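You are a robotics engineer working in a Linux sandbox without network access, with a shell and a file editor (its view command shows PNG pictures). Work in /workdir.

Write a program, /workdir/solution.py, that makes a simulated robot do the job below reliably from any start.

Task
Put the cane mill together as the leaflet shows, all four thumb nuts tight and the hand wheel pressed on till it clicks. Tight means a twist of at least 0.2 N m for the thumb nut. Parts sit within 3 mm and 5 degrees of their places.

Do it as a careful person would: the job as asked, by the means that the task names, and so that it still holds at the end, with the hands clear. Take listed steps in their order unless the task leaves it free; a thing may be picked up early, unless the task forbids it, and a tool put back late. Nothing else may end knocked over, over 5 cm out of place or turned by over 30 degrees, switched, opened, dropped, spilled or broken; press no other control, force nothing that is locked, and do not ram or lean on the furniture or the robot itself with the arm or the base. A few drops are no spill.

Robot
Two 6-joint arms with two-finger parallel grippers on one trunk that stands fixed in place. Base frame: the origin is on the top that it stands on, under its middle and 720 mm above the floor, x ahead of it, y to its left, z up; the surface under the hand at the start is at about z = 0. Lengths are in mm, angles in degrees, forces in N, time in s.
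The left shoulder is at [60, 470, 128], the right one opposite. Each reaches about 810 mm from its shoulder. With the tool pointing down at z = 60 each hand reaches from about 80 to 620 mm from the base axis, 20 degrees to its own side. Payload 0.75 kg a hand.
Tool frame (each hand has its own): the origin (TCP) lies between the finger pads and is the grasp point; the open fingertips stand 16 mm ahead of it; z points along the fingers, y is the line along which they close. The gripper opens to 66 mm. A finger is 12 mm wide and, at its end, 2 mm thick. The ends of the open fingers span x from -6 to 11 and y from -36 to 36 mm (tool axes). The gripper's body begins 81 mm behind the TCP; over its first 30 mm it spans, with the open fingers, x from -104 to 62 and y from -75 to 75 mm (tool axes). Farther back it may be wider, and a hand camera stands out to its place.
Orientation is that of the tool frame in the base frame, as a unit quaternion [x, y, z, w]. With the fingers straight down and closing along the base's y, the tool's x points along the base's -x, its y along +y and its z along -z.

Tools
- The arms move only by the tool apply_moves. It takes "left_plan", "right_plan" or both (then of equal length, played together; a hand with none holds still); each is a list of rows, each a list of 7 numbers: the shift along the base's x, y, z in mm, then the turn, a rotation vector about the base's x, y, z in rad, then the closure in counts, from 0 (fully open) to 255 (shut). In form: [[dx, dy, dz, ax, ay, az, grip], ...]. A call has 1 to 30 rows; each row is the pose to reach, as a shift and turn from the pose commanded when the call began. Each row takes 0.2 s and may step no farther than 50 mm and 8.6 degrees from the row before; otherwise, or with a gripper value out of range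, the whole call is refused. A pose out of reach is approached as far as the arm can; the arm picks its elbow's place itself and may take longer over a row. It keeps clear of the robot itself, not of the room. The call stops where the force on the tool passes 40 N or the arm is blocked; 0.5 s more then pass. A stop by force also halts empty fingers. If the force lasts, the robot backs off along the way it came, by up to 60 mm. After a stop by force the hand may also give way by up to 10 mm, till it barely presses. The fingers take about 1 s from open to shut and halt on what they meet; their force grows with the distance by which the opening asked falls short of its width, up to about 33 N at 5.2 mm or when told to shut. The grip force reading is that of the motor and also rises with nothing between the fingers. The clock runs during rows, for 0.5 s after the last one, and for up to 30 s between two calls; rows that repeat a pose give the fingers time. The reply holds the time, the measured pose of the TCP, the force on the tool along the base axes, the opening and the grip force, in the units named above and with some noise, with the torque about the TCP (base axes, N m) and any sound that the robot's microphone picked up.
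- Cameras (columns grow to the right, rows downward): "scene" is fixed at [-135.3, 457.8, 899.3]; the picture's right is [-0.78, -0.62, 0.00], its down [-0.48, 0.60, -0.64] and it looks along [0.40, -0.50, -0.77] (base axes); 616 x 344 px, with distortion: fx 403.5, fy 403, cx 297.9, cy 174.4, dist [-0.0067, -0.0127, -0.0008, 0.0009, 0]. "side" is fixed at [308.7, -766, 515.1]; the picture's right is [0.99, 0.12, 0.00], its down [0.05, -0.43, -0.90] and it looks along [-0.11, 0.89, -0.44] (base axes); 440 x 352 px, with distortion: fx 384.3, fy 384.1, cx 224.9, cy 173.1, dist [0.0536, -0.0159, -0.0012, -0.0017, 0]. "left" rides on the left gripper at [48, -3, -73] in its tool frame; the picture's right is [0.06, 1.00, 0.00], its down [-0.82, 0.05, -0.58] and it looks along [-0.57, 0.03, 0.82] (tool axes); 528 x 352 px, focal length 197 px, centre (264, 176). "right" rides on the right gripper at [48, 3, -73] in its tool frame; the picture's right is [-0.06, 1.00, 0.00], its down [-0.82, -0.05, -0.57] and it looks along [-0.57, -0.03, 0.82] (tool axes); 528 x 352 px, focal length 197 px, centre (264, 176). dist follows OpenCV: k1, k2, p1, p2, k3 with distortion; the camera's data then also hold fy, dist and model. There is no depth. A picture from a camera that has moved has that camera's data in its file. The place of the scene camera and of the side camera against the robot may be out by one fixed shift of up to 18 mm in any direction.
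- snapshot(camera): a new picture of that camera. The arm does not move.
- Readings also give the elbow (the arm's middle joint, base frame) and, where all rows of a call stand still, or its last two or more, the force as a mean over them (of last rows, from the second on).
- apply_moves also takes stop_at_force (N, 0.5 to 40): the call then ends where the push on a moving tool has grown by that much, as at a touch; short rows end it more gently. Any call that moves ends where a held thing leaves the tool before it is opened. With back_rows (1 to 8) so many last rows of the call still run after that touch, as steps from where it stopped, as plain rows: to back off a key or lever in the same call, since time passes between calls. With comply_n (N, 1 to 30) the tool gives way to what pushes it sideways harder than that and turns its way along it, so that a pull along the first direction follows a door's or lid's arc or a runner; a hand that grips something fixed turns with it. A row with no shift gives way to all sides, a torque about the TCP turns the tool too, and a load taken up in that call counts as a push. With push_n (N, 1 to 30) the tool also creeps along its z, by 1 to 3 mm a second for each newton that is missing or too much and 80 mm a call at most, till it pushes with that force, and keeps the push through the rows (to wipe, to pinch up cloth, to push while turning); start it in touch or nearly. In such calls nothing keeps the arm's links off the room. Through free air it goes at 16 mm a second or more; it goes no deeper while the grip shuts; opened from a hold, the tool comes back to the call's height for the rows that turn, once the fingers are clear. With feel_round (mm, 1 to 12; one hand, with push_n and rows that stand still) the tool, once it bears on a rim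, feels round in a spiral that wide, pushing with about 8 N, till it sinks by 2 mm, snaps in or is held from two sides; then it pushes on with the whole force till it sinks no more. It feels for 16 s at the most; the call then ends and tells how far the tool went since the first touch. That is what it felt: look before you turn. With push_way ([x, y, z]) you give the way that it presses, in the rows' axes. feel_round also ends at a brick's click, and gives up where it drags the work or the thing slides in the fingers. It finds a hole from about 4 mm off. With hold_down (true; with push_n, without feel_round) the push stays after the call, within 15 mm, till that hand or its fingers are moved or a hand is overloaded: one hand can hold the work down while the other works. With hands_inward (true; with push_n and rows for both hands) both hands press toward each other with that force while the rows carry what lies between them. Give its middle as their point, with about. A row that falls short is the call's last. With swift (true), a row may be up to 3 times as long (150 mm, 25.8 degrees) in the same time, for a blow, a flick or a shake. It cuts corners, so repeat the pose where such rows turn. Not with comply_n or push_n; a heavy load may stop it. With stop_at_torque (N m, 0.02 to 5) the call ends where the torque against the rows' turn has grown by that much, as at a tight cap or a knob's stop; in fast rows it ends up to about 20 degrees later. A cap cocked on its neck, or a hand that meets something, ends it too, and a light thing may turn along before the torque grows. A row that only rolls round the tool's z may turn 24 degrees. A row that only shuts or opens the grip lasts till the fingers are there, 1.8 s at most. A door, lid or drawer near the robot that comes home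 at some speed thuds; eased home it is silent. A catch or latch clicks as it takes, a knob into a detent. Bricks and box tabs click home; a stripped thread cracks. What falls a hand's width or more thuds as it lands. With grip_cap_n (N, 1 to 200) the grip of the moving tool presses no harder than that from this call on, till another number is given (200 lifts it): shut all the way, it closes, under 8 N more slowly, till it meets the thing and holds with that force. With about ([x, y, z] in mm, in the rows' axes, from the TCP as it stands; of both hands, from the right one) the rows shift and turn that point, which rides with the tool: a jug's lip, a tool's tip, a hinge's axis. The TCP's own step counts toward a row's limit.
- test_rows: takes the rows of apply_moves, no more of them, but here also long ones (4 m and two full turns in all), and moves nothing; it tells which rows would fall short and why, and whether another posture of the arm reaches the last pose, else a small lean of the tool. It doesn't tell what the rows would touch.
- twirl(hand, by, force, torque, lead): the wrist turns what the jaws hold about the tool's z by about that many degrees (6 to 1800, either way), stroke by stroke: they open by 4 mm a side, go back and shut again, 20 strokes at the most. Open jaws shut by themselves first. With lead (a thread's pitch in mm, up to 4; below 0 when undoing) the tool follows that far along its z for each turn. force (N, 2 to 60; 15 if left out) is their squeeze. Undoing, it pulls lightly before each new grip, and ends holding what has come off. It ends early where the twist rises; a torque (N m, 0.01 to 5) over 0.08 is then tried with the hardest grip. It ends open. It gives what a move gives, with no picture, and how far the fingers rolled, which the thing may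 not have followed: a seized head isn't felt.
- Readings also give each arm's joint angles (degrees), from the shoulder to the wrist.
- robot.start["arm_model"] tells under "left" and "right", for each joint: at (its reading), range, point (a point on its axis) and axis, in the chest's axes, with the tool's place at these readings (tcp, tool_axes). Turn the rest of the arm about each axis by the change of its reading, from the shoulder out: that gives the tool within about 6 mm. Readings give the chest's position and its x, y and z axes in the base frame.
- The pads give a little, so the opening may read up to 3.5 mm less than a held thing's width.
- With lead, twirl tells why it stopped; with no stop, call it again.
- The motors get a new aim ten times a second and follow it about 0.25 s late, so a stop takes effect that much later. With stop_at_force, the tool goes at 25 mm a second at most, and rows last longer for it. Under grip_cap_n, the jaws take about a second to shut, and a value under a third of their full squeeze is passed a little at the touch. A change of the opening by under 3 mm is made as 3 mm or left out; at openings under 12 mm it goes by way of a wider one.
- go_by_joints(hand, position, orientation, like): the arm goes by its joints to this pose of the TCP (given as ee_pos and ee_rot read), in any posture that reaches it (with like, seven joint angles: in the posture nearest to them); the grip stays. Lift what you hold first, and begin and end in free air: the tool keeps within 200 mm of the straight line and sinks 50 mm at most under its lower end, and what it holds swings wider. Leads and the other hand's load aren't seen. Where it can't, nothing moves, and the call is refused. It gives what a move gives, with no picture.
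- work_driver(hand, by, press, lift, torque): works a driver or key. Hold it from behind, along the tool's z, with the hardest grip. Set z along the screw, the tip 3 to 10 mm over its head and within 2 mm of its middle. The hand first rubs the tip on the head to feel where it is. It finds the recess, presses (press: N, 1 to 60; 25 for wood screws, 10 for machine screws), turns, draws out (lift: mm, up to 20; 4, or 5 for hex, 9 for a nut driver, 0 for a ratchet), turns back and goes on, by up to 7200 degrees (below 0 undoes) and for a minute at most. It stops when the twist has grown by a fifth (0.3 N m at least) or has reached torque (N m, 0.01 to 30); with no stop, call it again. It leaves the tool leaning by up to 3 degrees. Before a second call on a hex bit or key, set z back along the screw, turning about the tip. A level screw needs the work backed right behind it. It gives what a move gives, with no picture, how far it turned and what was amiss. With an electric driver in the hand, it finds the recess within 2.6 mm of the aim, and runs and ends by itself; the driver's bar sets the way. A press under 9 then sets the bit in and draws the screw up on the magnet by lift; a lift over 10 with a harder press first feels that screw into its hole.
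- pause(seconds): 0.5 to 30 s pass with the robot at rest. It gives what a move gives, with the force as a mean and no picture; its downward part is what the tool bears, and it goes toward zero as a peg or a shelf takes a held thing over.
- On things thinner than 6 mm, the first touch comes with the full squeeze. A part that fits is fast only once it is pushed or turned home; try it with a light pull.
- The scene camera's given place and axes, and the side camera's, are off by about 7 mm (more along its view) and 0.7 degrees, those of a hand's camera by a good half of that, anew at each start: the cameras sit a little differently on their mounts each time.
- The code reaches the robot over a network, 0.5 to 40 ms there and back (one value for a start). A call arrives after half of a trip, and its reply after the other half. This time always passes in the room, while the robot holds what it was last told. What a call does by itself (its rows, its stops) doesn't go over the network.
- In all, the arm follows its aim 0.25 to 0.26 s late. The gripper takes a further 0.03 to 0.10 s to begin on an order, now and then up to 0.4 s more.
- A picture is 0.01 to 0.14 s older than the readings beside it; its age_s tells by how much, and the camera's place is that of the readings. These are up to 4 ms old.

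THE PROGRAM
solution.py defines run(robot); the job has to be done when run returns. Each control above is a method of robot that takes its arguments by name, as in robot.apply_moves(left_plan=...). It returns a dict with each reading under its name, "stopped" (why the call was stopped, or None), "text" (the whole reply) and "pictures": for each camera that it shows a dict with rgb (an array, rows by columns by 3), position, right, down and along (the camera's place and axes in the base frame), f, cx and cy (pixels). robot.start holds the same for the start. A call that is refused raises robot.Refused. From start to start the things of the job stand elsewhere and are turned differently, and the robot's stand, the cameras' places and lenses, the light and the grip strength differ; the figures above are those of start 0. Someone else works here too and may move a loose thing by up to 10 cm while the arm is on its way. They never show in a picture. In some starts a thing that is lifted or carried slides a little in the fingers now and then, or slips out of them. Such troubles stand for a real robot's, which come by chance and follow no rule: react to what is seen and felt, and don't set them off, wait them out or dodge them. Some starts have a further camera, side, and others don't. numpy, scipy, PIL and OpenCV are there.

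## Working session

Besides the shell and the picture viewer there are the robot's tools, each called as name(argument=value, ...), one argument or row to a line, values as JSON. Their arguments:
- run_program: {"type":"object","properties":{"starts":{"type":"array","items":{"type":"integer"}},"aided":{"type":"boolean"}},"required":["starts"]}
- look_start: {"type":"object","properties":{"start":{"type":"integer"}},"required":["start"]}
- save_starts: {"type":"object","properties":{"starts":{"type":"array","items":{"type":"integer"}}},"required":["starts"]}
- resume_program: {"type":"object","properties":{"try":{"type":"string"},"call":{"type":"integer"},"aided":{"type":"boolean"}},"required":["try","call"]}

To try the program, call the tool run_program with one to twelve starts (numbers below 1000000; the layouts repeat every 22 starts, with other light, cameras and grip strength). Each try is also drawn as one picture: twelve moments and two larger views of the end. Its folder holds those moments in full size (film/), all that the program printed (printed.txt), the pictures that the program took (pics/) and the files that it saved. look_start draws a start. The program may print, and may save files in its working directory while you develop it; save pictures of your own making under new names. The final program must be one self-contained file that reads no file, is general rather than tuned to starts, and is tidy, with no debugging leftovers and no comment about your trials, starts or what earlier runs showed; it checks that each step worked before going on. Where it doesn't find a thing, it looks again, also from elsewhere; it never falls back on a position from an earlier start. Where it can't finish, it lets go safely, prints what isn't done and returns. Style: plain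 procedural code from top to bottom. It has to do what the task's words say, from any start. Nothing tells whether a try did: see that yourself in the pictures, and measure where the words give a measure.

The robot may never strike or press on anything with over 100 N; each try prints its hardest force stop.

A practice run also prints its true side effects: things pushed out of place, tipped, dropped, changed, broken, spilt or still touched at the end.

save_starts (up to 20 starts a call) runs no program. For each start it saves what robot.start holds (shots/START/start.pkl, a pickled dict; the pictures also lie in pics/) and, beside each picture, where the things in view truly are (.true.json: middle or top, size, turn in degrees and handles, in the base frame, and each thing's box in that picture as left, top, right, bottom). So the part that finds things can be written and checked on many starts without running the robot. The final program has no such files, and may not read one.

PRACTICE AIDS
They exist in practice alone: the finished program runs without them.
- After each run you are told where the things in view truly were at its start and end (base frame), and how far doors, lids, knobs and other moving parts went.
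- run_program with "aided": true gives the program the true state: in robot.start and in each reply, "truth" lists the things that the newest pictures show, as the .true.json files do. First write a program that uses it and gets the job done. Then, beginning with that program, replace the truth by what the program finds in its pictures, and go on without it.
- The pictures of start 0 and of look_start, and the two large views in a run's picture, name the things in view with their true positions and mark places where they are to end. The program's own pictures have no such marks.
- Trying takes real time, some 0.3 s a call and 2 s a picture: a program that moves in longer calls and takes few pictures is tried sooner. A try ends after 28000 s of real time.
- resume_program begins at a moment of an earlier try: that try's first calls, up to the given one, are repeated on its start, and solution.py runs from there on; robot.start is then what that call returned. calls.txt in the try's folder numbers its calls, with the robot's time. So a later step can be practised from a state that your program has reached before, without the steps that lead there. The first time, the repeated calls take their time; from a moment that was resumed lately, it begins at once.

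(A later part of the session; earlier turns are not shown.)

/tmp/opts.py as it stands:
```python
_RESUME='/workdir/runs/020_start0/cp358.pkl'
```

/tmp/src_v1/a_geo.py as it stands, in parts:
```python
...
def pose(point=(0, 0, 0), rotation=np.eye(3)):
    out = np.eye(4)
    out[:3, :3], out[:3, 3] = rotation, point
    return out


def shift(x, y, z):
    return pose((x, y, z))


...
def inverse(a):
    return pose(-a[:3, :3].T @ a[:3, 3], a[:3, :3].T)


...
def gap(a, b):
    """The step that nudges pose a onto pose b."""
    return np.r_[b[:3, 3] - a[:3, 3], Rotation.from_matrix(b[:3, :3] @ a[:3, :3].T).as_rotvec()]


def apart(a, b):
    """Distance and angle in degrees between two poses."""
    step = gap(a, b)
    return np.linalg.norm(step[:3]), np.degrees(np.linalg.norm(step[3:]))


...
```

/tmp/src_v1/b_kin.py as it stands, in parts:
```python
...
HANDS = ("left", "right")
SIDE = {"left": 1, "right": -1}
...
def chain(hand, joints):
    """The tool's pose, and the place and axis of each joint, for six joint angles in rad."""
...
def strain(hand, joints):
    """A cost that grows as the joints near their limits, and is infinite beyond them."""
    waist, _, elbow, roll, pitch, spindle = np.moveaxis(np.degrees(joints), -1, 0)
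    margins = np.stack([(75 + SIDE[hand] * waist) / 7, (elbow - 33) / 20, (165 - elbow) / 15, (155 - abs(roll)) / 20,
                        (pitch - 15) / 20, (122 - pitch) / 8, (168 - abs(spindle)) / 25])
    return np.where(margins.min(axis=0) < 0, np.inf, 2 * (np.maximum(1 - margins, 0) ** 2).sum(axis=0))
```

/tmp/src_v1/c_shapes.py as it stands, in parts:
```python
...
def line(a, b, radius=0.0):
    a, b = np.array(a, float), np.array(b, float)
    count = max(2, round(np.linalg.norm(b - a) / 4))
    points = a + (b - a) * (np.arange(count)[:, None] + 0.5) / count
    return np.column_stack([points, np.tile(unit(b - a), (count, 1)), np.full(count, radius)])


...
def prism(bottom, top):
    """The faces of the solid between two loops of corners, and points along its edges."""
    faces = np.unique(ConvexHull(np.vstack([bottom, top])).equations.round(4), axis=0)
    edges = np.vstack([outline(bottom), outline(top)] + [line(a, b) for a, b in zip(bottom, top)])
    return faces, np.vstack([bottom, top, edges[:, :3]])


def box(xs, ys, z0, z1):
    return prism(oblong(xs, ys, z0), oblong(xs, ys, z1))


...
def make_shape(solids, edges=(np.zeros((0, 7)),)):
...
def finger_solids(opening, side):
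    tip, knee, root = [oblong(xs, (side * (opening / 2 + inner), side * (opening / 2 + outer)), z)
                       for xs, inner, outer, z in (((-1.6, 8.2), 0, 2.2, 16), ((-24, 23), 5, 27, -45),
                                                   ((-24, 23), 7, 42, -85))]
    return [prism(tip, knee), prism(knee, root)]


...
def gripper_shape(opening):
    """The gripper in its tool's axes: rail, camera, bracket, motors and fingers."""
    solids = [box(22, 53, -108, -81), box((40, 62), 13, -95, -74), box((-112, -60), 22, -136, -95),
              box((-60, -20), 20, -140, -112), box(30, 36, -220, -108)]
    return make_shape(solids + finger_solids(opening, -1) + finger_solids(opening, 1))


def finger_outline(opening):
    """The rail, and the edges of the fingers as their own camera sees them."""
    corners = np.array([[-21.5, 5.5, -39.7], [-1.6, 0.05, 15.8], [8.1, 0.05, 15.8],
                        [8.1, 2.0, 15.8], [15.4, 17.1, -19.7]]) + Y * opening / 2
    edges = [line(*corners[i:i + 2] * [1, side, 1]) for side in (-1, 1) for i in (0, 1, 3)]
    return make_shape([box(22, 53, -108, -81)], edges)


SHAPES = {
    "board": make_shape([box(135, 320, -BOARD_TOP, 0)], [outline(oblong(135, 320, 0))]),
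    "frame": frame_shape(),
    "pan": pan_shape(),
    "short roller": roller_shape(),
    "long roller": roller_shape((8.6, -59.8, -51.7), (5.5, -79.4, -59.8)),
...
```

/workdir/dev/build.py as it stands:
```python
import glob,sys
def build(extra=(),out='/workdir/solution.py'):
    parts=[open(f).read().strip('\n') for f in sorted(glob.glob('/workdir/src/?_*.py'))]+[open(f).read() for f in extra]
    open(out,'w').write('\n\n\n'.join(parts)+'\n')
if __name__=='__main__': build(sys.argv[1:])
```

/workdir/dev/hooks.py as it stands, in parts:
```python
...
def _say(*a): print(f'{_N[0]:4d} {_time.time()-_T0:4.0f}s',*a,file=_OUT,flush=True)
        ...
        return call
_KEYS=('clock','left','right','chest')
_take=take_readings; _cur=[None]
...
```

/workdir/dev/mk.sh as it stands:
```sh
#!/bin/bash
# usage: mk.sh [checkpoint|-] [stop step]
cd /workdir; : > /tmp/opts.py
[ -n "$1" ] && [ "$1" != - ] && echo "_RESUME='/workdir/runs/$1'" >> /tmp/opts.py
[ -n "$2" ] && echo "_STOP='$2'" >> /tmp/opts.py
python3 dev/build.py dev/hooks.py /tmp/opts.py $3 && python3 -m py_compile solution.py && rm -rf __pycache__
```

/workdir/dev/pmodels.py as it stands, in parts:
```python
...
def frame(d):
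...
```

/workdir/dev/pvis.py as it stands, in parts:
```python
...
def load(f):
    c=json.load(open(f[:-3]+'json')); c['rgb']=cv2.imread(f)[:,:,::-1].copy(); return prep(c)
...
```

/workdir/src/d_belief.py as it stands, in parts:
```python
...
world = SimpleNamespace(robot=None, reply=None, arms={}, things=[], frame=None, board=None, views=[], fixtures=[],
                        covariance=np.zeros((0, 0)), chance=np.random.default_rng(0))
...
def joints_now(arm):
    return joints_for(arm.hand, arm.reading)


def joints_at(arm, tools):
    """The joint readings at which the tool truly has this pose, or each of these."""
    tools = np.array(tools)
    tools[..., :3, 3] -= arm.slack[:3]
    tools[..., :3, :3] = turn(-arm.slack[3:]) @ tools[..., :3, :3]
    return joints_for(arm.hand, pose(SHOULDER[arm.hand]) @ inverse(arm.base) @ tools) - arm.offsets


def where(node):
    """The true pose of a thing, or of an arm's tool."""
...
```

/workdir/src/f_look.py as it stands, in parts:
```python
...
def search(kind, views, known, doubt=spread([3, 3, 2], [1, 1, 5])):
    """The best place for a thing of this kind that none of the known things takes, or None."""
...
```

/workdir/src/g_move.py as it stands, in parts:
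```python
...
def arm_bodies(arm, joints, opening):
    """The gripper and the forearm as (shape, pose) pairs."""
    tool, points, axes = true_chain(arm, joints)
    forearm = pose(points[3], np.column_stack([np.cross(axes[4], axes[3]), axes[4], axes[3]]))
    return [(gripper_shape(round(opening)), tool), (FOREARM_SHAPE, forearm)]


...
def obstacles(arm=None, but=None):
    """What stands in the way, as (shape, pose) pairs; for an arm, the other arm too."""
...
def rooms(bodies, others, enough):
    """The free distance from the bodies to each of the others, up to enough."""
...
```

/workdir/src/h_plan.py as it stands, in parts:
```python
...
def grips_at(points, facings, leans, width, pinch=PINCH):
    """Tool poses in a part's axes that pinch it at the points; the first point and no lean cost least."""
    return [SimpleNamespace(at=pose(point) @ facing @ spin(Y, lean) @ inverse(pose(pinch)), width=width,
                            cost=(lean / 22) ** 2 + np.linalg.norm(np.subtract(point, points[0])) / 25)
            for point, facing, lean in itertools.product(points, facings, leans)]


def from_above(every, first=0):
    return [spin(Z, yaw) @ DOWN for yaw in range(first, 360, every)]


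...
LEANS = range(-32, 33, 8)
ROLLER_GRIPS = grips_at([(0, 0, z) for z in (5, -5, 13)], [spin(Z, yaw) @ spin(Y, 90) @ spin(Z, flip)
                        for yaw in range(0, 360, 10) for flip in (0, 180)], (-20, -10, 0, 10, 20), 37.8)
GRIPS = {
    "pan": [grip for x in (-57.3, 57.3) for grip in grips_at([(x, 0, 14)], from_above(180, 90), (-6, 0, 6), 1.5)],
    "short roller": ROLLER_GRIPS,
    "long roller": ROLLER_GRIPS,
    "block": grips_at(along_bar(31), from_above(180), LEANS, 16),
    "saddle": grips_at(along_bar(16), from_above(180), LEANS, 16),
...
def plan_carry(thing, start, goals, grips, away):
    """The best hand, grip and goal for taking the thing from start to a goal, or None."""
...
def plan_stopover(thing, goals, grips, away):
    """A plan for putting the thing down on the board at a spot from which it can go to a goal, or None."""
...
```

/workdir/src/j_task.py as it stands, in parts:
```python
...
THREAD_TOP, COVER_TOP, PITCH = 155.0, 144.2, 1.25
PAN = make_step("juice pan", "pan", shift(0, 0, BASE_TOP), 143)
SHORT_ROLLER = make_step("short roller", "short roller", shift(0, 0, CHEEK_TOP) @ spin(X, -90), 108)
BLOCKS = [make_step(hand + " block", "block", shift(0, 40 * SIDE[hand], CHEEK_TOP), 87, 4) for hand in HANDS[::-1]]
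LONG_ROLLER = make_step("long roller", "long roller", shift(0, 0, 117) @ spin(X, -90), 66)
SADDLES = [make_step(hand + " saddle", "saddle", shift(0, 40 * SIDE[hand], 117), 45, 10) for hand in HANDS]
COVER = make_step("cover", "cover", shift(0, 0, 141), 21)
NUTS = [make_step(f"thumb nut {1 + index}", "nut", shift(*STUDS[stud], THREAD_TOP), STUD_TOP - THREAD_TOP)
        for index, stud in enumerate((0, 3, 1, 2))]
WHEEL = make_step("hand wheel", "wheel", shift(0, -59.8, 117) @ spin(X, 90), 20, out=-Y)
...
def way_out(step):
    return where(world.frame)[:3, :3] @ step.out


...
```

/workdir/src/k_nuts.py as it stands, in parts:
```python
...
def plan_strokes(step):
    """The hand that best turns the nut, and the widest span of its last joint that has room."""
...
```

```bash
cd /workdir && cat > /tmp/x7.py <<'E'
import re as _re
def assemble():
    for h in HANDS:
        arm=world.arms[h]; S=SIDE[h]
        for q in ((38,67,0,74,-S*165),(38,67,0,74,S*15),(15,70,0,95,0),(-10,110,0,80,0),(20,110,0,40,0),(45,45,0,90,0),(30,80,S*20,70,0),(30,80,-S*20,70,0)):
            q0=joints_now(arm); q1=np.radians([-S*70,*q]); ws=np.arange(70.5,80,.5)
            qs=[q0+(q1-q0)*k/10 for k in range(1,11)]+[np.radians([-S*w,*q]) for w in ws]
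            t=world.robot.test_rows(**{h+'_plan':[[*gap(arm.reading,chain(h,x)[0]),0] for x in qs]})['text']
            m=_re.search(r'rows? (\d+)',t)
            _say(h,q,(ws[int(m[1])-11] if int(m[1])>10 else t[:200]) if m else t[:40])
E
dev/mk.sh 020_start0/cp358.pkl "" /tmp/x7.py
```

```text
(no output)
```

resume_program(
  try="020_start0",
  call=358,
)

```text
start 0: the program ran to its end; ended at 488 s after 18 calls; force stops 0; side effects: none; picture: runs/031_start0/film.png
truly, at the start (base frame, mm): cane mill frame middle [266.0, -3.0, 93.0], turned -94.0 degrees; short roller middle [127.0, 234.0, 35.0], turned -4.0 degrees; long roller middle [201.0, 227.0, 35.0], turned -4.0 degrees; juice pan middle [307.0, 155.0, 24.0], turned -94.0 degrees; nylon block middle [321.0, 284.0, 33.0], turned -94.0 degrees; brass saddle middle [286.0, -157.0, 24.0], turned -94.0 degrees; nylon block middle [317.0, 229.0, 33.0], turned -94.0 degrees; brass saddle middle [152.0, -148.0, 24.0], turned -94.0 degrees; mill cover middle [283.0, -260.0, 23.0], turned -94.0 degrees; thumb nut middle [131.0, 96.0, 20.0], turned -94.0 degrees; thumb nut middle [127.0, 36.0, 20.0], turned -94.0 degrees; thumb nut middle [123.0, -24.0, 20.0], turned -94.0 degrees; thumb nut middle [119.0, -84.0, 20.0], turned -94.0 degrees; hand wheel middle [140.0, -252.0, 41.0], turned -94.0 degrees; cane mill leaflet middle [497.0, 23.0, 333.0], turned -88.0 degrees; cane mill board middle [222.0, 0.0, 12.0], turned -94.0 degrees
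truly, at the end (base frame, mm): cane mill frame middle [266.0, -3.0, 93.0], turned -94.0 degrees; short roller middle [267.0, 2.0, 86.0], turned -4.0 degrees; long roller middle [266.0, -8.0, 128.0], turned -4.0 degrees; juice pan middle [267.0, -2.0, 44.0], turned -93.0 degrees; nylon block middle [268.0, 38.0, 108.0], turned -94.0 degrees; brass saddle middle [269.0, 38.0, 141.0], turned -94.0 degrees; nylon block middle [263.0, -42.0, 108.0], turned -94.0 degrees; brass saddle middle [263.0, -42.0, 141.0], turned -94.0 degrees; mill cover middle [266.0, -4.0, 164.0], turned -94.0 degrees; thumb nut middle [131.0, 96.0, 20.0], turned -94.0 degrees; thumb nut middle [127.0, 36.0, 20.0], turned -94.0 degrees; thumb nut middle [123.0, -24.0, 20.0], turned -94.0 degrees; thumb nut middle [119.0, -83.0, 20.0], turned -94.0 degrees; hand wheel middle [140.0, -252.0, 41.0], turned -94.0 degrees; cane mill board middle [222.0, 0.0, 12.0], turned -94.0 degrees
```

```bash
cd /workdir && cat runs/031_start0/trace.txt | grep -v "      " | cut -c1-300
```

```text
 359    1s     go_by l 1 [0. 0. 0.] F [0 0 2] w 27.5  [210.7 379.2 230.6]   
 360    2s     go_by r 1 [0. 0. 0.] F [1 1 3] w 29.2  [ 208.9 -379.1  242.4]   
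 360    2s left (38, 67, 0, 74, -165) 77.5
 360    2s left (38, 67, 0, 74, 15) 77.5
 360    2s left (15, 70, 0, 95, 0) 77.5
 360    2s left (-10, 110, 0, 80, 0) 78.0
 360    2s left (20, 110, 0, 40, 0) 77.5
 360    2s left (45, 45, 0, 90, 0) 77.5
 360    2s left (30, 80, 20, 70, 0) 77.5
 360    3s left (30, 80, -20, 70, 0) 77.5
 360    3s right (38, 67, 0, 74, 165) 77.5
 360    3s right (38, 67, 0, 74, -15) 77.5
 360    3s right (15, 70, 0, 95, 0) 77.5
 360    3s right (-10, 110, 0, 80, 0) 77.5
 360    3s right (20, 110, 0, 40, 0) 77.5
 360    3s right (45, 45, 0, 90, 0) 77.5
 360    3s right (30, 80, -20, 70, 0) 77.5
 360    4s right (30, 80, 20, 70, 0) 77.5
 360    4s END
```

```bash
cd /workdir && cat > dev/ed.py <<'E'
def sub(f,a,b,n=1):
    f='/workdir/src/'+f if '/' not in f else f
    s=open(f).read(); assert a in s,(f,a); open(f,'w').write(s.replace(a,b) if n==0 else s.replace(a,b,n))
def between(f,a,b,new):
    f='/workdir/src/'+f if '/' not in f else f
    s=open(f).read(); i=s.index(a); j=s.index(b,i) if b else len(s); open(f,'w').write(s[:i]+new+s[j:])
E
cd dev && python3 - <<'E'
from ed import *
sub('b_kin.py','(75 + SIDE[hand] * waist) / 7','(76.4 + SIDE[hand] * waist) / 7')
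between('c_shapes.py','''    solids = [box(22, 53, -108, -81), box((40''','def finger_outline','''    rail = [np.array([[x, side * y, z] for side, order in ((1, 1), (-1, -1))
                      for x, y in ((21, 76), (-22, 76), (-36, 15))[::order]]) for z in (-97, -74)]
    solids = [prism(*rail), box((40, 62), 13, -95, -74), box((-112, -60), 23, -136, -95),
              box((-60, -35), 15, -136, -110), box((-37, 14), 19, -136, -97), box(38, 38, -220, -136)]
    return make_shape(solids + finger_solids(opening, -1) + finger_solids(opening, 1))


''')
sub('c_shapes.py','((-24, 23), 7, 42, -85)','((-24, 23), 7, 40, -74)')
sub('h_plan.py','''    "pan": [grip for x in (-57.3, 57.3) for grip in grips_at([(x, 0, 14)], from_above(180, 90), (-6, 0, 6), 1.5)],''',
'''    "pan": [grip for x in (-57.3, 57.3) for grip in grips_at([(x, 0, 14)], from_above(180, 90), (-4, 0, 4), 1.5)],''')
between('h_plan.py','    "pan": [grip for x','    "short roller"','''    "pan": [grip for x, y in itertools.product((-57.3, 57.3), (0, -9, 9))
            for grip in grips_at([(x, y, 14)], from_above(180, 90), (-5, 0, 5), 1.5)],
''')
sub('h_plan.py','for z in (5, -5, 13)]','for z in (5, -3, 12, -11)]')
sub('h_plan.py','(-20, -10, 0, 10, 20), 37.8)','(-20, -10, -5, 0, 5, 10, 20), 37.8)')
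sub('h_plan.py','for yaw in range(0, 360, 10) for flip','for yaw in range(0, 360, 9) for flip')
sub('/workdir/dev/hooks.py',"_KEYS=('clock','left','right','chest')","_KEYS=('clock','left','right','chest','stops so far')")
E
cat > t9.py <<'E'
from lib import *
def clear(arm,tool,away,op,others):
    return np.min([rooms(arm_bodies(arm,joints_at(arm,pose(s*away)@tool),op),others,12) for s in (0,.2,.5,1)])
for f in sys.argv[1:]:
    vars(world).update(pickle.load(open(sorted(glob.glob(f'/workdir/runs/{f}/cp*.pkl'),key=lambda n:int(n.split('cp')[-1][:-4]))[0],'rb'))[0]); line=[]
    for t in world.things: t.shape=SHAPES[t.kind]
    for step in (PAN,SHORT_ROLLER,*BLOCKS,LONG_ROLLER,*SADDLES,COVER,*NUTS,WHEEL):
        t0=time.time(); frame=where(world.frame); goals=[frame@pose(step.drop*step.out)@s for s in step.seats]; away=(step.entry+15-step.drop)*way_out(step)
        thing=step.thing=min((t for t in world.things if t.kind==step.kind and not t.parent),key=lambda t:apart(where(t),goals[0])[0]); tag=''
        p=plan_carry(thing,where(thing),goals,GRIPS[step.kind],away)
        if p is None:
            s=plan_stopover(thing,goals,GRIPS[step.kind],away); tag='S'
            if s: thing.local=s.goal; p=plan_carry(thing,where(thing),goals,GRIPS[step.kind],away); tag+=f'{s.cost:.0f}>'
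        if p:
            o=obstacles(but=thing)
            tag+=f'{p.arm.hand[0]}{p.cost:.0f}/{clear(p.arm,where(thing)@p.grip.at,50*Z,p.grip.width+20,o):.0f},{clear(p.arm,p.goal@p.grip.at,away,p.grip.width+6,o):.0f}'
            if step.kind=='pan' or step is SHORT_ROLLER: T=inverse(frame)@p.goal@p.grip.at; tag+=f'{T[:2,3].round()}{np.degrees(T[:2,2]).round()}'.replace('.','')
        else: tag+='NONE'
        thing.parent=world.frame; thing.local=step.seat if step.kind!='nut' else shift(*step.seat[:2,3],COVER_TOP)
        if step.kind=='nut':
            a,f0,f1=plan_strokes(step); tag+=f'({f1-f0})'
        dt=time.time()-t0; line.append(f'{step.kind[:2]}:{tag}'+(f'[{dt:.0f}s]' if dt>3 else ''))
    print(f,' '.join(line))
E
python3 t9.py 028_start{1,2,3} > /tmp/a.txt & python3 t9.py 028_start{4,5,6}; wait; cat /tmp/a.txt
```

```text
028_start4 pa:l4/8,7[-57  -2][ 0 -5] sh:l7/5,4[-2  3][ 9 -5] bl:S4>r3/9,8 bl:l1/12,8 lo:l2/9,9 sa:r5/8,4 sa:r3/10,6 co:r4/6,12 nu:l11/3,11(300) nu:r5/3,12(300) nu:r4/3,12(300) nu:l5/3,11(300) wh:r3/12,11
028_start5 pa:l3/8,7[-57  -2][-0 -5] sh:l4/5,4[2 3][-9 -5] bl:l1/12,10 bl:l1/12,8 lo:l0/11,11 sa:S9>l8/9,5[23s] sa:r4/10,5 co:r5/6,10 nu:l5/3,11(300) nu:l10/3,11(300) nu:r5/3,12(300) nu:l4/3,11(300) wh:r3/12,11
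028_start6 pa:l3/8,7[-57  -2][ 0 -5] sh:l5/5,4[2 3][-9 -5] bl:l3/12,9 bl:l1/12,8 lo:l1/8,11 sa:S11>l9/4,4[17s] sa:r3/10,6 co:r4/7,12 nu:l5/3,11(300) nu:r5/3,12(300) nu:r4/4,11(300) nu:l4/3,11(300) wh:r3/12,11
028_start1 pa:l4/7,7[-57  -2][-0 -5] sh:l5/5,4[-2  3][ 9 -5] bl:S6>r5/7,8[4s] bl:l1/12,8 lo:l1/11,12 sa:r9/4,5 sa:r4/10,6 co:r4/7,12 nu:l5/3,11(300) nu:r6/3,12(300) nu:r4/3,12(300) nu:l4/3,11(300) wh:r3/12,11
028_start2 pa:l3/8,7[-57  -2][-0 -5] sh:l3/9,4[0 3][ 0 -5] bl:l2/12,9 bl:l1/11,8 lo:l0/9,11 sa:S10>l8/9,5[19s] sa:r4/10,5 co:r5/6,11 nu:l5/3,11(300) nu:r6/3,12(300) nu:r5/3,12(300) nu:l4/4,11(300) wh:r3/12,11
028_start3 pa:l3/8,7[-57  -2][-0 -5] sh:l5/6,4[2 3][-9 -5] bl:l6/12,8 bl:l1/12,8 lo:l0/10,11 sa:S10>r8/9,5[16s] sa:r3/10,6 co:r4/7,12 nu:l6/3,11(300) nu:r5/3,12(300) nu:r4/3,11(300) nu:l4/3,11(300) wh:r3/12,11
```

```bash
cd /workdir; wc -l src/*.py dev/*.py; cat src/a_geo.py src/b_kin.py
```

```text
    73 src/a_geo.py
    40 src/b_kin.py
   200 src/c_shapes.py
   170 src/d_belief.py
   158 src/e_vision.py
   190 src/f_look.py
   195 src/g_move.py
    99 src/h_plan.py
    94 src/i_find.py
   179 src/j_task.py
   123 src/k_nuts.py
    52 src/l_run.py
    56 dev/ba.py
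    35 dev/base0.py
     5 dev/build.py
     6 dev/ed.py
    57 dev/geo.py
    84 dev/hooks.py
    39 dev/kin.py
    32 dev/lib.py
     8 dev/logwrap.py
    14 dev/mont.py
     8 dev/plot.py
    86 dev/pmodels.py
   112 dev/pvis.py
     7 dev/rlog.py
    26 dev/see.py
    28 dev/t1.py
    18 dev/t10.py
    53 dev/t2.py
    39 dev/t3.py
    23 dev/t4.py
    10 dev/t5.py
    27 dev/t6.py
    18 dev/t7.py
    21 dev/t8.py
    23 dev/t9.py
    13 dev/tr.py
  2421 total
"""Puts the hand cane mill together.

The hand cameras' pictures are matched with edge models of the parts. One Kalman filter turns the
matches into the places of the parts and the errors of the two arms. Grips and paths are chosen
against solid models, and each step is looked at before the next one begins.
Lengths are in mm; a pose is a 4 x 4 matrix; a step is a shift and a rotation vector.
"""
import functools
import itertools
from types import SimpleNamespace

import cv2
import numpy as np
from scipy.spatial import ConvexHull
from scipy.spatial.transform import Rotation

# ---------------------------------------------------------------- poses

X, Y, Z = np.eye(3)


def turn(vector):
    return Rotation.from_rotvec(vector).as_matrix()


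def pose(point=(0, 0, 0), rotation=np.eye(3)):
    out = np.eye(4)
    out[:3, :3], out[:3, 3] = rotation, point
    return out


def shift(x, y, z):
    return pose((x, y, z))


def spin(axis, degrees):
    return pose(rotation=turn(np.asarray(axis) * np.radians(degrees)))


def inverse(a):
    return pose(-a[:3, :3].T @ a[:3, 3], a[:3, :3].T)


def place(a, points):
    return np.asarray(points, float) @ a[:3, :3].T + a[:3, 3]


def unit(v):
    return v / np.maximum(np.linalg.norm(v, axis=-1, keepdims=True), 1e-9)


def nudge(a, step):
    """The pose a, shifted by step[:3] and turned about its own origin by step[3:]."""
    return pose(a[:3, 3] + step[:3], turn(step[3:]) @ a[:3, :3])


def gap(a, b):
    """The step that nudges pose a onto pose b."""
    return np.r_[b[:3, 3] - a[:3, 3], Rotation.from_matrix(b[:3, :3] @ a[:3, :3].T).as_rotvec()]


def apart(a, b):
    """Distance and angle in degrees between two poses."""
    step = gap(a, b)
    return np.linalg.norm(step[:3]), np.degrees(np.linalg.norm(step[3:]))


def spread(mm, degrees):
    """The covariance of a step, from its standard deviations."""
    return np.diag(np.r_[np.ones(3) * mm, np.radians(np.ones(3) * degrees)] ** 2)


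DOWN = spin(Y, 180)
# ---------------------------------------------------------------- the arms' geometry

HANDS = ("left", "right")
SIDE = {"left": 1, "right": -1}
SHOULDER = {"left": np.array([60.0, 470.0, 128.0]), "right": np.array([60.0, -470.0, 128.0])}
UPPER_ARM, FOREARM, HAND = np.array([59.55, 0.0, 300.0]), 300.0, 199.8
JOINT_AXES = (Z, Y, Y, Z, Y, Z)
JOINT_LINKS = (0 * Z, 0 * Z, UPPER_ARM, FOREARM * Z, 0 * Z, 0 * Z)


def chain(hand, joints):
    """The tool's pose, and the place and axis of each joint, for six joint angles in rad."""
    at, points, axes = pose(SHOULDER[hand]), [], []
    for link, axis, rotation in zip(JOINT_LINKS, JOINT_AXES, turn(np.array(JOINT_AXES) * joints[:, None])):
        at = at @ pose(link, rotation)
        points.append(at[:3, 3])
        axes.append(at[:3, :3] @ axis)
    return at @ shift(0, 0, HAND), np.array(points), np.array(axes)


def joints_for(hand, tools):
    """Joint angles for one tool pose or an array of them, with the elbow up and the wrist bent forward."""
    wrist = tools[..., :3, 3] - HAND * tools[..., :3, 2] - SHOULDER[hand]
    upper, far = np.linalg.norm(UPPER_ARM), np.linalg.norm(wrist, axis=-1)
    bend = np.arccos(np.clip((far ** 2 - upper ** 2 - FOREARM ** 2) / (2 * upper * FOREARM), -1, 1))
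    waist = np.arctan2(wrist[..., 1], wrist[..., 0])
    lean = np.arccos(wrist[..., 2] / far) - np.arctan2(FOREARM * np.sin(bend), upper + FOREARM * np.cos(bend))
    forearm = turn(np.outer(waist, Z)) @ turn(np.outer(lean + bend, Y))
    rest = forearm.reshape(tools[..., :3, :3].shape).swapaxes(-1, -2) @ tools[..., :3, :3]
    skew = np.arctan2(UPPER_ARM[0], UPPER_ARM[2])
    return np.stack([waist, lean - skew, bend + skew, np.arctan2(rest[..., 1, 2], rest[..., 0, 2]),
                     np.arccos(np.clip(rest[..., 2, 2], -1, 1)), np.arctan2(rest[..., 2, 1], -rest[..., 2, 0])], axis=-1)


def strain(hand, joints):
    """A cost that grows as the joints near their limits, and is infinite beyond them."""
    waist, _, elbow, roll, pitch, spindle = np.moveaxis(np.degrees(joints), -1, 0)
    margins = np.stack([(76.4 + SIDE[hand] * waist) / 7, (elbow - 33) / 20, (165 - elbow) / 15, (155 - abs(roll)) / 20,
                        (pitch - 15) / 20, (122 - pitch) / 8, (168 - abs(spindle)) / 25])
    return np.where(margins.min(axis=0) < 0, np.inf, 2 * (np.maximum(1 - margins, 0) ** 2).sum(axis=0))
```

```bash
cd /workdir; cat src/c_shapes.py src/d_belief.py
```

```text
# ---------------------------------------------------------------- shapes
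# An edge point is a place, a tangent and a radius: with a radius, it is the flank of a rod
# about that place. A solid is convex. Round things have their axis along z.

def line(a, b, radius=0.0):
    a, b = np.array(a, float), np.array(b, float)
    count = max(2, round(np.linalg.norm(b - a) / 4))
    points = a + (b - a) * (np.arange(count)[:, None] + 0.5) / count
    return np.column_stack([points, np.tile(unit(b - a), (count, 1)), np.full(count, radius)])


def outline(corners):
    return np.vstack([line(a, b) for a, b in zip(corners, np.roll(corners, 1, axis=0))])


def circle(radius, z, x=0, y=0, count=12):
    angle = 2 * np.pi * np.arange(count) / count
    return np.column_stack([x + radius * np.cos(angle), y + radius * np.sin(angle), np.full(count, z)])


def oblong(xs, ys, z):
    (x0, x1), (y0, y1) = [v if isinstance(v, tuple) else (-v, v) for v in (xs, ys)]
    return np.array([[x0, y0, z], [x1, y0, z], [x1, y1, z], [x0, y1, z]], float)


def ring(radius, z, x=0, y=0):
    points = circle(radius, z, x, y, round(8 + 1.2 * radius))
    return np.column_stack([points, unit(np.cross(Z, points - [x, y, z])), np.zeros(len(points))])


def flanks(radius, z0, z1, x=0, y=0):
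    return np.vstack([line((x, y, z0), (x, y, z1), side * radius) for side in (-1, 1)])


def uprights(xs, ys, z0, z1):
    return np.vstack([line(a, b) for a, b in zip(oblong(xs, ys, z0), oblong(xs, ys, z1))])


def notched(x, ys, z, notch=6.6):
    return np.vstack([outline(oblong(xs, ys, z)) for xs in ((-x, -notch), (notch, x))])


def prism(bottom, top):
    """The faces of the solid between two loops of corners, and points along its edges."""
    faces = np.unique(ConvexHull(np.vstack([bottom, top])).equations.round(4), axis=0)
    edges = np.vstack([outline(bottom), outline(top)] + [line(a, b) for a, b in zip(bottom, top)])
    return faces, np.vstack([bottom, top, edges[:, :3]])


def box(xs, ys, z0, z1):
    return prism(oblong(xs, ys, z0), oblong(xs, ys, z1))


def rod(radius, z0, z1, x=0, y=0):
    return prism(circle(radius, z0, x, y), circle(radius, z1, x, y))


def make_shape(solids, edges=(np.zeros((0, 7)),)):
    most, pieces = max(len(faces) for faces, _ in solids), [points for _, points in solids]
    skin = np.vstack(pieces)
    skin = skin[np.unique((skin / 4).round(), axis=0, return_index=True)[1]]
    core = np.vstack([0.7 * points + 0.3 * points.mean(axis=0) for points in pieces])
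    low, high = skin.min(axis=0), skin.max(axis=0)
    return SimpleNamespace(faces=np.array([np.resize(faces, (most, 4)) for faces, _ in solids]), pieces=pieces,
                           skin=skin, core=core[np.linspace(0, len(core) - 1, 41).astype(int)], edges=np.vstack(edges),
                           low=low, high=high, middle=(low + high) / 2, radius=np.linalg.norm(high - low) / 2)


BOARD_TOP = 12.0
STUDS = [(x, y) for x in (27, -27) for y in (40, -40)]
BASE_TOP, CHEEK_TOP, STUD_TOP = 19.5, 75.0, 162.0


def frame_shape():
    solids = [box(75, 95, 0, BASE_TOP)]
    edges = [outline(oblong(74.8, 94.8, BASE_TOP)), outline(oblong(73.3, 93.6, 1.1))]
    for ys in ((32.2, 47.6), (-47.6, -32.2)):
        solids.append(box(40, ys, BASE_TOP, CHEEK_TOP))
        edges += [notched(39.8, ys, CHEEK_TOP), uprights(39.8, ys, BASE_TOP, CHEEK_TOP),
                  outline(oblong(39.8, ys, BASE_TOP))]
    for x, y in STUDS:
        solids.append(rod(3.9, CHEEK_TOP, STUD_TOP, x, y))
        edges += [flanks(3.85, CHEEK_TOP, STUD_TOP - 1, x, y), ring(3.1, STUD_TOP, x, y)]
    return make_shape(solids, edges)


def bar_shape(x, y, height, top_edges):
    holes = [ring(4.35, z, side * 27) for side in (-1, 1) for z in (0, height)]
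    return make_shape([box(x, y, 0, height)], [top_edges, notched(x, y, 0), uprights(x, y, 0, height)] + holes)


def pan_shape():
    edges = []
    for x, y, z in ((58.2, 29.5, 22.5), (56.0, 29.2, 0.0)):
        edges += [line((6 - x, side * y, z), (x - 6, side * y, z)) for side in (-1, 1)]
        edges += [line((side * x, 6 - y, z), (side * x, y - 6, z)) for side in (-1, 1)]
    walls = [box(xs, 29.5, 0, 23) for xs in ((-58, -56.5), (56.5, 58))]
    walls += [box(58, ys, 0, 23) for ys in ((-29.5, -28), (28, 29.5))]
    return make_shape(walls + [box(58, 29.5, 0, 1.5)], edges)


def roller_shape(*ends):
    pieces = [(18.9, -27.6, 27.6), (5.85, 27.6, 51.2), (5.85, -51.7, -27.6), *ends]
    edges = [flanks(*piece) for piece in pieces] + [ring(21.5, 51.2), ring(21.5, 62.4)]
    edges += [ring(radius, z) for radius, *heights in (pieces[0], *ends) for z in heights]
    edges.append(ring(5.85, -51.7))
    return make_shape([rod(*piece) for piece in pieces + [(21, 51.2, 62.4)]], edges)


def cover_shape():
    edges = [outline(oblong(40.3, 49.6, 3.2)), ring(8.35, 3.2), ring(8.35, 21.3), flanks(8.35, 3.2, 21.3)]
    edges += [ring(4.7, 3.2, x, y) for x, y in STUDS]
    return make_shape([box(40.3, 49.6, 0, 3.2), rod(8.35, 3.2, 21.3)], edges)


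def nut_shape():
    edges = [ring(12.85, 16.3), ring(12.85, 5.8), ring(3.5, 16.3), flanks(12.85, 5.8, 16.3)]
    return make_shape([rod(12.85, 5.8, 16.3), rod(7, 0, 5.8)], edges)


def wheel_shape():
    edges = [ring(radius, z) for radius in (44.8, 55.9) for z in (2.4, 13.3)]
    edges += [ring(13.9, 24.7), ring(5.8, 24.7), flanks(13.9, 13, 24.7),
              flanks(8.3, 21, 56, 0, -50), ring(8.3, 56, 0, -50)]
    loops = [place(spin(Z, angle), [[44.8, 0, 2.4], [55.9, 0, 2.4], [55.9, 0, 13.3], [44.8, 0, 13.3]])
             for angle in range(0, 361, 20)]
    solids = [prism(a, b) for a, b in zip(loops, loops[1:])]
    for angle in range(-90, 270, 72):
        low, high = [place(spin(Z, angle), oblong((14, 45), 4, z)) for z in (3, 10)]
        solids.append(prism(low, high))
        edges += [line(high[0], high[1]), line(high[2], high[3])]
    return make_shape(solids + [rod(13.9, 0, 24.7), rod(8.3, 13, 58, 0, -50)], edges)


def finger_solids(opening, side):
    tip, knee, root = [oblong(xs, (side * (opening / 2 + inner), side * (opening / 2 + outer)), z)
                       for xs, inner, outer, z in (((-1.6, 8.2), 0, 2.2, 16), ((-24, 23), 5, 27, -45),
                                                   ((-24, 23), 7, 40, -74))]
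    return [prism(tip, knee), prism(knee, root)]


@functools.cache
def gripper_shape(opening):
    """The gripper in its tool's axes: rail, camera, bracket, motors and fingers."""
    rail = [np.array([[x, side * y, z] for side, order in ((1, 1), (-1, -1))
                      for x, y in ((21, 76), (-22, 76), (-36, 15))[::order]]) for z in (-97, -74)]
    solids = [prism(*rail), box((40, 62), 13, -95, -74), box((-112, -60), 23, -136, -95),
              box((-60, -35), 15, -136, -110), box((-37, 14), 19, -136, -97), box(38, 38, -220, -136)]
    return make_shape(solids + finger_solids(opening, -1) + finger_solids(opening, 1))


def finger_outline(opening):
    """The rail, and the edges of the fingers as their own camera sees them."""
    corners = np.array([[-21.5, 5.5, -39.7], [-1.6, 0.05, 15.8], [8.1, 0.05, 15.8],
                        [8.1, 2.0, 15.8], [15.4, 17.1, -19.7]]) + Y * opening / 2
    edges = [line(*corners[i:i + 2] * [1, side, 1]) for side in (-1, 1) for i in (0, 1, 3)]
    return make_shape([box(22, 53, -108, -81)], edges)


SHAPES = {
    "board": make_shape([box(135, 320, -BOARD_TOP, 0)], [outline(oblong(135, 320, 0))]),
    "frame": frame_shape(),
    "pan": pan_shape(),
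    "short roller": roller_shape(),
    "long roller": roller_shape((8.6, -59.8, -51.7), (5.5, -79.4, -59.8)),
    "block": bar_shape(40, 8.05, 42.3, notched(40, 8.05, 42.3)),
    "saddle": bar_shape(39.7, 7.8, 24, outline(oblong(39.7, 7.8, 24))),
    "cover": cover_shape(),
    "nut": nut_shape(),
    "wheel": wheel_shape(),
}
COLOURS = {"frame": "green", "pan": "steel", "short roller": "steel", "long roller": "steel", "block": "nylon",
           "saddle": "brass", "cover": "green", "nut": "brass", "wheel": "red"}


def heights_over(shape, points):
    """How far each point lies outside each face of each solid."""
    return np.moveaxis(shape.faces[..., :3] @ points.T, -1, 0) + shape.faces[..., 3]


def shadowed(shape, at, eye, points, grown=-0.45):
    """Which of the points the shape, grown by that much, hides from the eye."""
    eye, points = place(inverse(at), eye), place(inverse(at), points)
    near = np.linalg.norm(np.cross(unit(points - eye), shape.middle - eye), axis=1) < shape.radius
    first, last = heights_over(shape, eye[None]) - grown, heights_over(shape, points[near]) - grown
    crossing = first / (first - last + 1e-12)
    enters = np.where(last < first, crossing, 0).max(axis=2)
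    leaves = np.where(last >= first, crossing, 1).min(axis=2)
    near[near] = (np.maximum(enters, 0) < np.minimum(leaves, 1)).any(axis=1)
    return near


def room_between(a, b, enough=30.0):
    """The free distance between two (shape, pose) pairs, up to enough; below 0 they overlap."""
    for (shape, at), (other, other_at) in ((a, b), (b, a)):
        points = place(inverse(at) @ other_at, other.skin)
        points = points[((points > shape.low - enough) & (points < shape.high + enough)).all(axis=1)]
        if len(points):
            enough = min(enough, max(heights_over(shape, points).max(axis=2).min(), -2.0))
    return enough
# ---------------------------------------------------------------- what is known
# Each unknown has six places in the filter's covariance. An arm has four unknowns: the offsets of
# its joints, the set of its base, the seat of its camera, and a slack that fades as it moves.
# A thing has one: its pose on its parent, which is the room (None), the frame or an arm.

world = SimpleNamespace(robot=None, reply=None, arms={}, things=[], frame=None, board=None, views=[], fixtures=[],
                        covariance=np.zeros((0, 0)), chance=np.random.default_rng(0))
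SLACK = spread(0.8, 0.15)
PINCH = np.array([3.3, 0, 10])


def add_unknown(covariance):
    size = len(world.covariance)
    world.covariance = np.pad(world.covariance, (0, 6))
    world.covariance[size:, size:] = covariance
    return slice(size, size + 6)


def forget(slot, covariance):
    world.covariance[slot], world.covariance[:, slot] = 0, 0
    world.covariance[slot, slot] = covariance


def loosen(thing, covariance):
    world.covariance[thing.slot, thing.slot] += covariance


def need(condition, trouble):
    if not condition:
        raise RuntimeError(trouble)


def tool_reading(reply, hand):
    return pose(reply[hand + "_ee_pos"], Rotation.from_quat(reply[hand + "_ee_rot"]).as_matrix())


def camera_reading(picture):
    u, _, v = np.linalg.svd(np.column_stack([picture["right"], picture["down"], picture["along"]]))
    return pose(picture["position"], u @ v)


def add_arm(hand, start):
    reading = tool_reading(start, hand)
    world.arms[hand] = SimpleNamespace(
        hand=hand, reading=reading, opening=start[hand + "_gripper_width"], grip=0,
        aimed=reading[:3, :3], lead=np.zeros(6),
        offsets=np.zeros(6), offsets_slot=add_unknown(np.diag(np.radians([1.0, 1.5, 2.0, 3.0, 3.0, 3.0]) ** 2)),
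        base=pose(SHOULDER[hand]), base_slot=add_unknown(spread(3.0, 0.5)),
        slack=np.zeros(6), slack_slot=add_unknown(SLACK),
        mount=inverse(reading) @ camera_reading(start["pictures"][hand]), mount_slot=add_unknown(spread(4.0, 0.5)))


def add_thing(kind, at, covariance):
    thing = SimpleNamespace(kind=kind, shape=SHAPES[kind], parent=None, local=at, slot=add_unknown(covariance),
                            seen=None, lost=False)
    world.things.append(thing)
    return thing


def is_arm(node):
    return hasattr(node, "hand")


def take_readings(reply):
    world.reply = reply
    for hand, arm in world.arms.items():
        reading = tool_reading(reply, hand)
        mm, degrees = apart(arm.reading, reading)
        kept = np.exp(-mm / 150 - degrees / 60)
        arm.reading, arm.opening, arm.slack = reading, reply[hand + "_gripper_width"], arm.slack * kept
        world.covariance[arm.slack_slot] *= kept
        world.covariance[:, arm.slack_slot] *= kept
        world.covariance[arm.slack_slot, arm.slack_slot] += (1 - kept ** 2) * SLACK


def true_chain(arm, joints):
    """As chain, with the arm's errors."""
    footing = arm.base @ pose(-SHOULDER[arm.hand])
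    tool, points, axes = chain(arm.hand, joints + arm.offsets)
    return nudge(footing @ tool, arm.slack), place(footing, points), axes @ footing[:3, :3].T


def joints_now(arm):
    return joints_for(arm.hand, arm.reading)


def joints_at(arm, tools):
    """The joint readings at which the tool truly has this pose, or each of these."""
    tools = np.array(tools)
    tools[..., :3, 3] -= arm.slack[:3]
    tools[..., :3, :3] = turn(-arm.slack[3:]) @ tools[..., :3, :3]
    return joints_for(arm.hand, pose(SHOULDER[arm.hand]) @ inverse(arm.base) @ tools) - arm.offsets


def where(node):
    """The true pose of a thing, or of an arm's tool."""
    if node is None:
        return np.eye(4)
    if is_arm(node):
        return true_chain(node, joints_now(node))[0]
    return where(node.parent) @ node.local


def attach(thing, parent, covariance):
    thing.local, thing.parent = inverse(where(parent)) @ where(thing), parent
    forget(thing.slot, covariance)


def lever(point, pivot, axes=np.eye(3)):
    """Carries a step about the pivot, given in these axes, over to the point."""
    return np.block([[axes, np.cross(axes.T, point - pivot).T], [np.zeros((3, 3)), axes]])


def square_in_grip(thing, mm, degrees):
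    """The pads hold a thing square and midway between them; it may slide and turn along them by about so much."""
    ideal = inverse(thing.grip.at)
    free = lever(ideal[:3, 3], PINCH)[:, [0, 2, 4]] * [mm, mm, np.radians(degrees)]
    if thing.kind not in ("pan", "block", "saddle"):
        free = np.column_stack([free, np.r_[0, 0, 0, np.radians(degrees) * ideal[:3, 2]]])
    weights = np.array([1, 1, 1, 30, 30, 30])
    step = free @ np.linalg.lstsq(free * weights[:, None], gap(ideal, thing.local) * weights, rcond=None)[0]
    thing.local = nudge(ideal, step)
    tilt = lever(thing.local[:3, 3], PINCH)
    forget(thing.slot, free @ free.T + tilt @ spread(0.4, [0.3, 0.3, 0.7]) @ tilt.T)


def sway(node, point):
    """The step of a point that rides on the node, for a change in each unknown."""
    if node is None:
        return np.zeros((6, len(world.covariance)))
    if not is_arm(node):
        out = sway(node.parent, point)
        out[:, node.slot] = lever(point, where(node)[:3, 3], where(node.parent)[:3, :3])
        return out
    out = sway(None, point)
    tool, points, axes = true_chain(node, joints_now(node))
    out[:, node.offsets_slot] = np.vstack([np.cross(axes, point - points).T, axes.T])
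    out[:, node.base_slot] = lever(point, node.base[:3, 3])
    out[:, node.slack_slot] = lever(point, tool[:3, 3])
    return out


def sway_seen(arm, node):
    """As sway, for the node's origin and as the arm's camera sees it."""
    point, tool = where(node)[:3, 3], where(arm)
    out = sway(node, point) - sway(arm, point)
    out[:, arm.mount_slot] = -lever(point, (tool @ arm.mount)[:3, 3], tool[:3, :3])
    return out


def correct(change):
    for arm in world.arms.values():
        arm.offsets, arm.slack = arm.offsets + change[arm.offsets_slot], arm.slack + change[arm.slack_slot]
        arm.base, arm.mount = nudge(arm.base, change[arm.base_slot]), nudge(arm.mount, change[arm.mount_slot])
    for thing in world.things:
        thing.local = nudge(thing.local, change[thing.slot])


def fuse(arm, node, match):
    """Takes in that the arm's camera saw the node as the match tells."""
    in_camera, change = inverse(where(arm) @ arm.mount) @ match.unbiased, np.zeros(len(world.covariance))
    for _ in range(3):
        effect = sway_seen(arm, node)
        missed = gap(where(node), where(arm) @ arm.mount @ in_camera) + effect @ change
        linked = world.covariance @ effect.T
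        gain = linked @ np.linalg.solve(np.eye(6) + match.weight @ effect @ linked, match.weight)
        correct(gain @ missed - change)
        change = gain @ missed
    world.covariance -= gain @ linked.T
    world.covariance = (world.covariance + world.covariance.T) / 2
```

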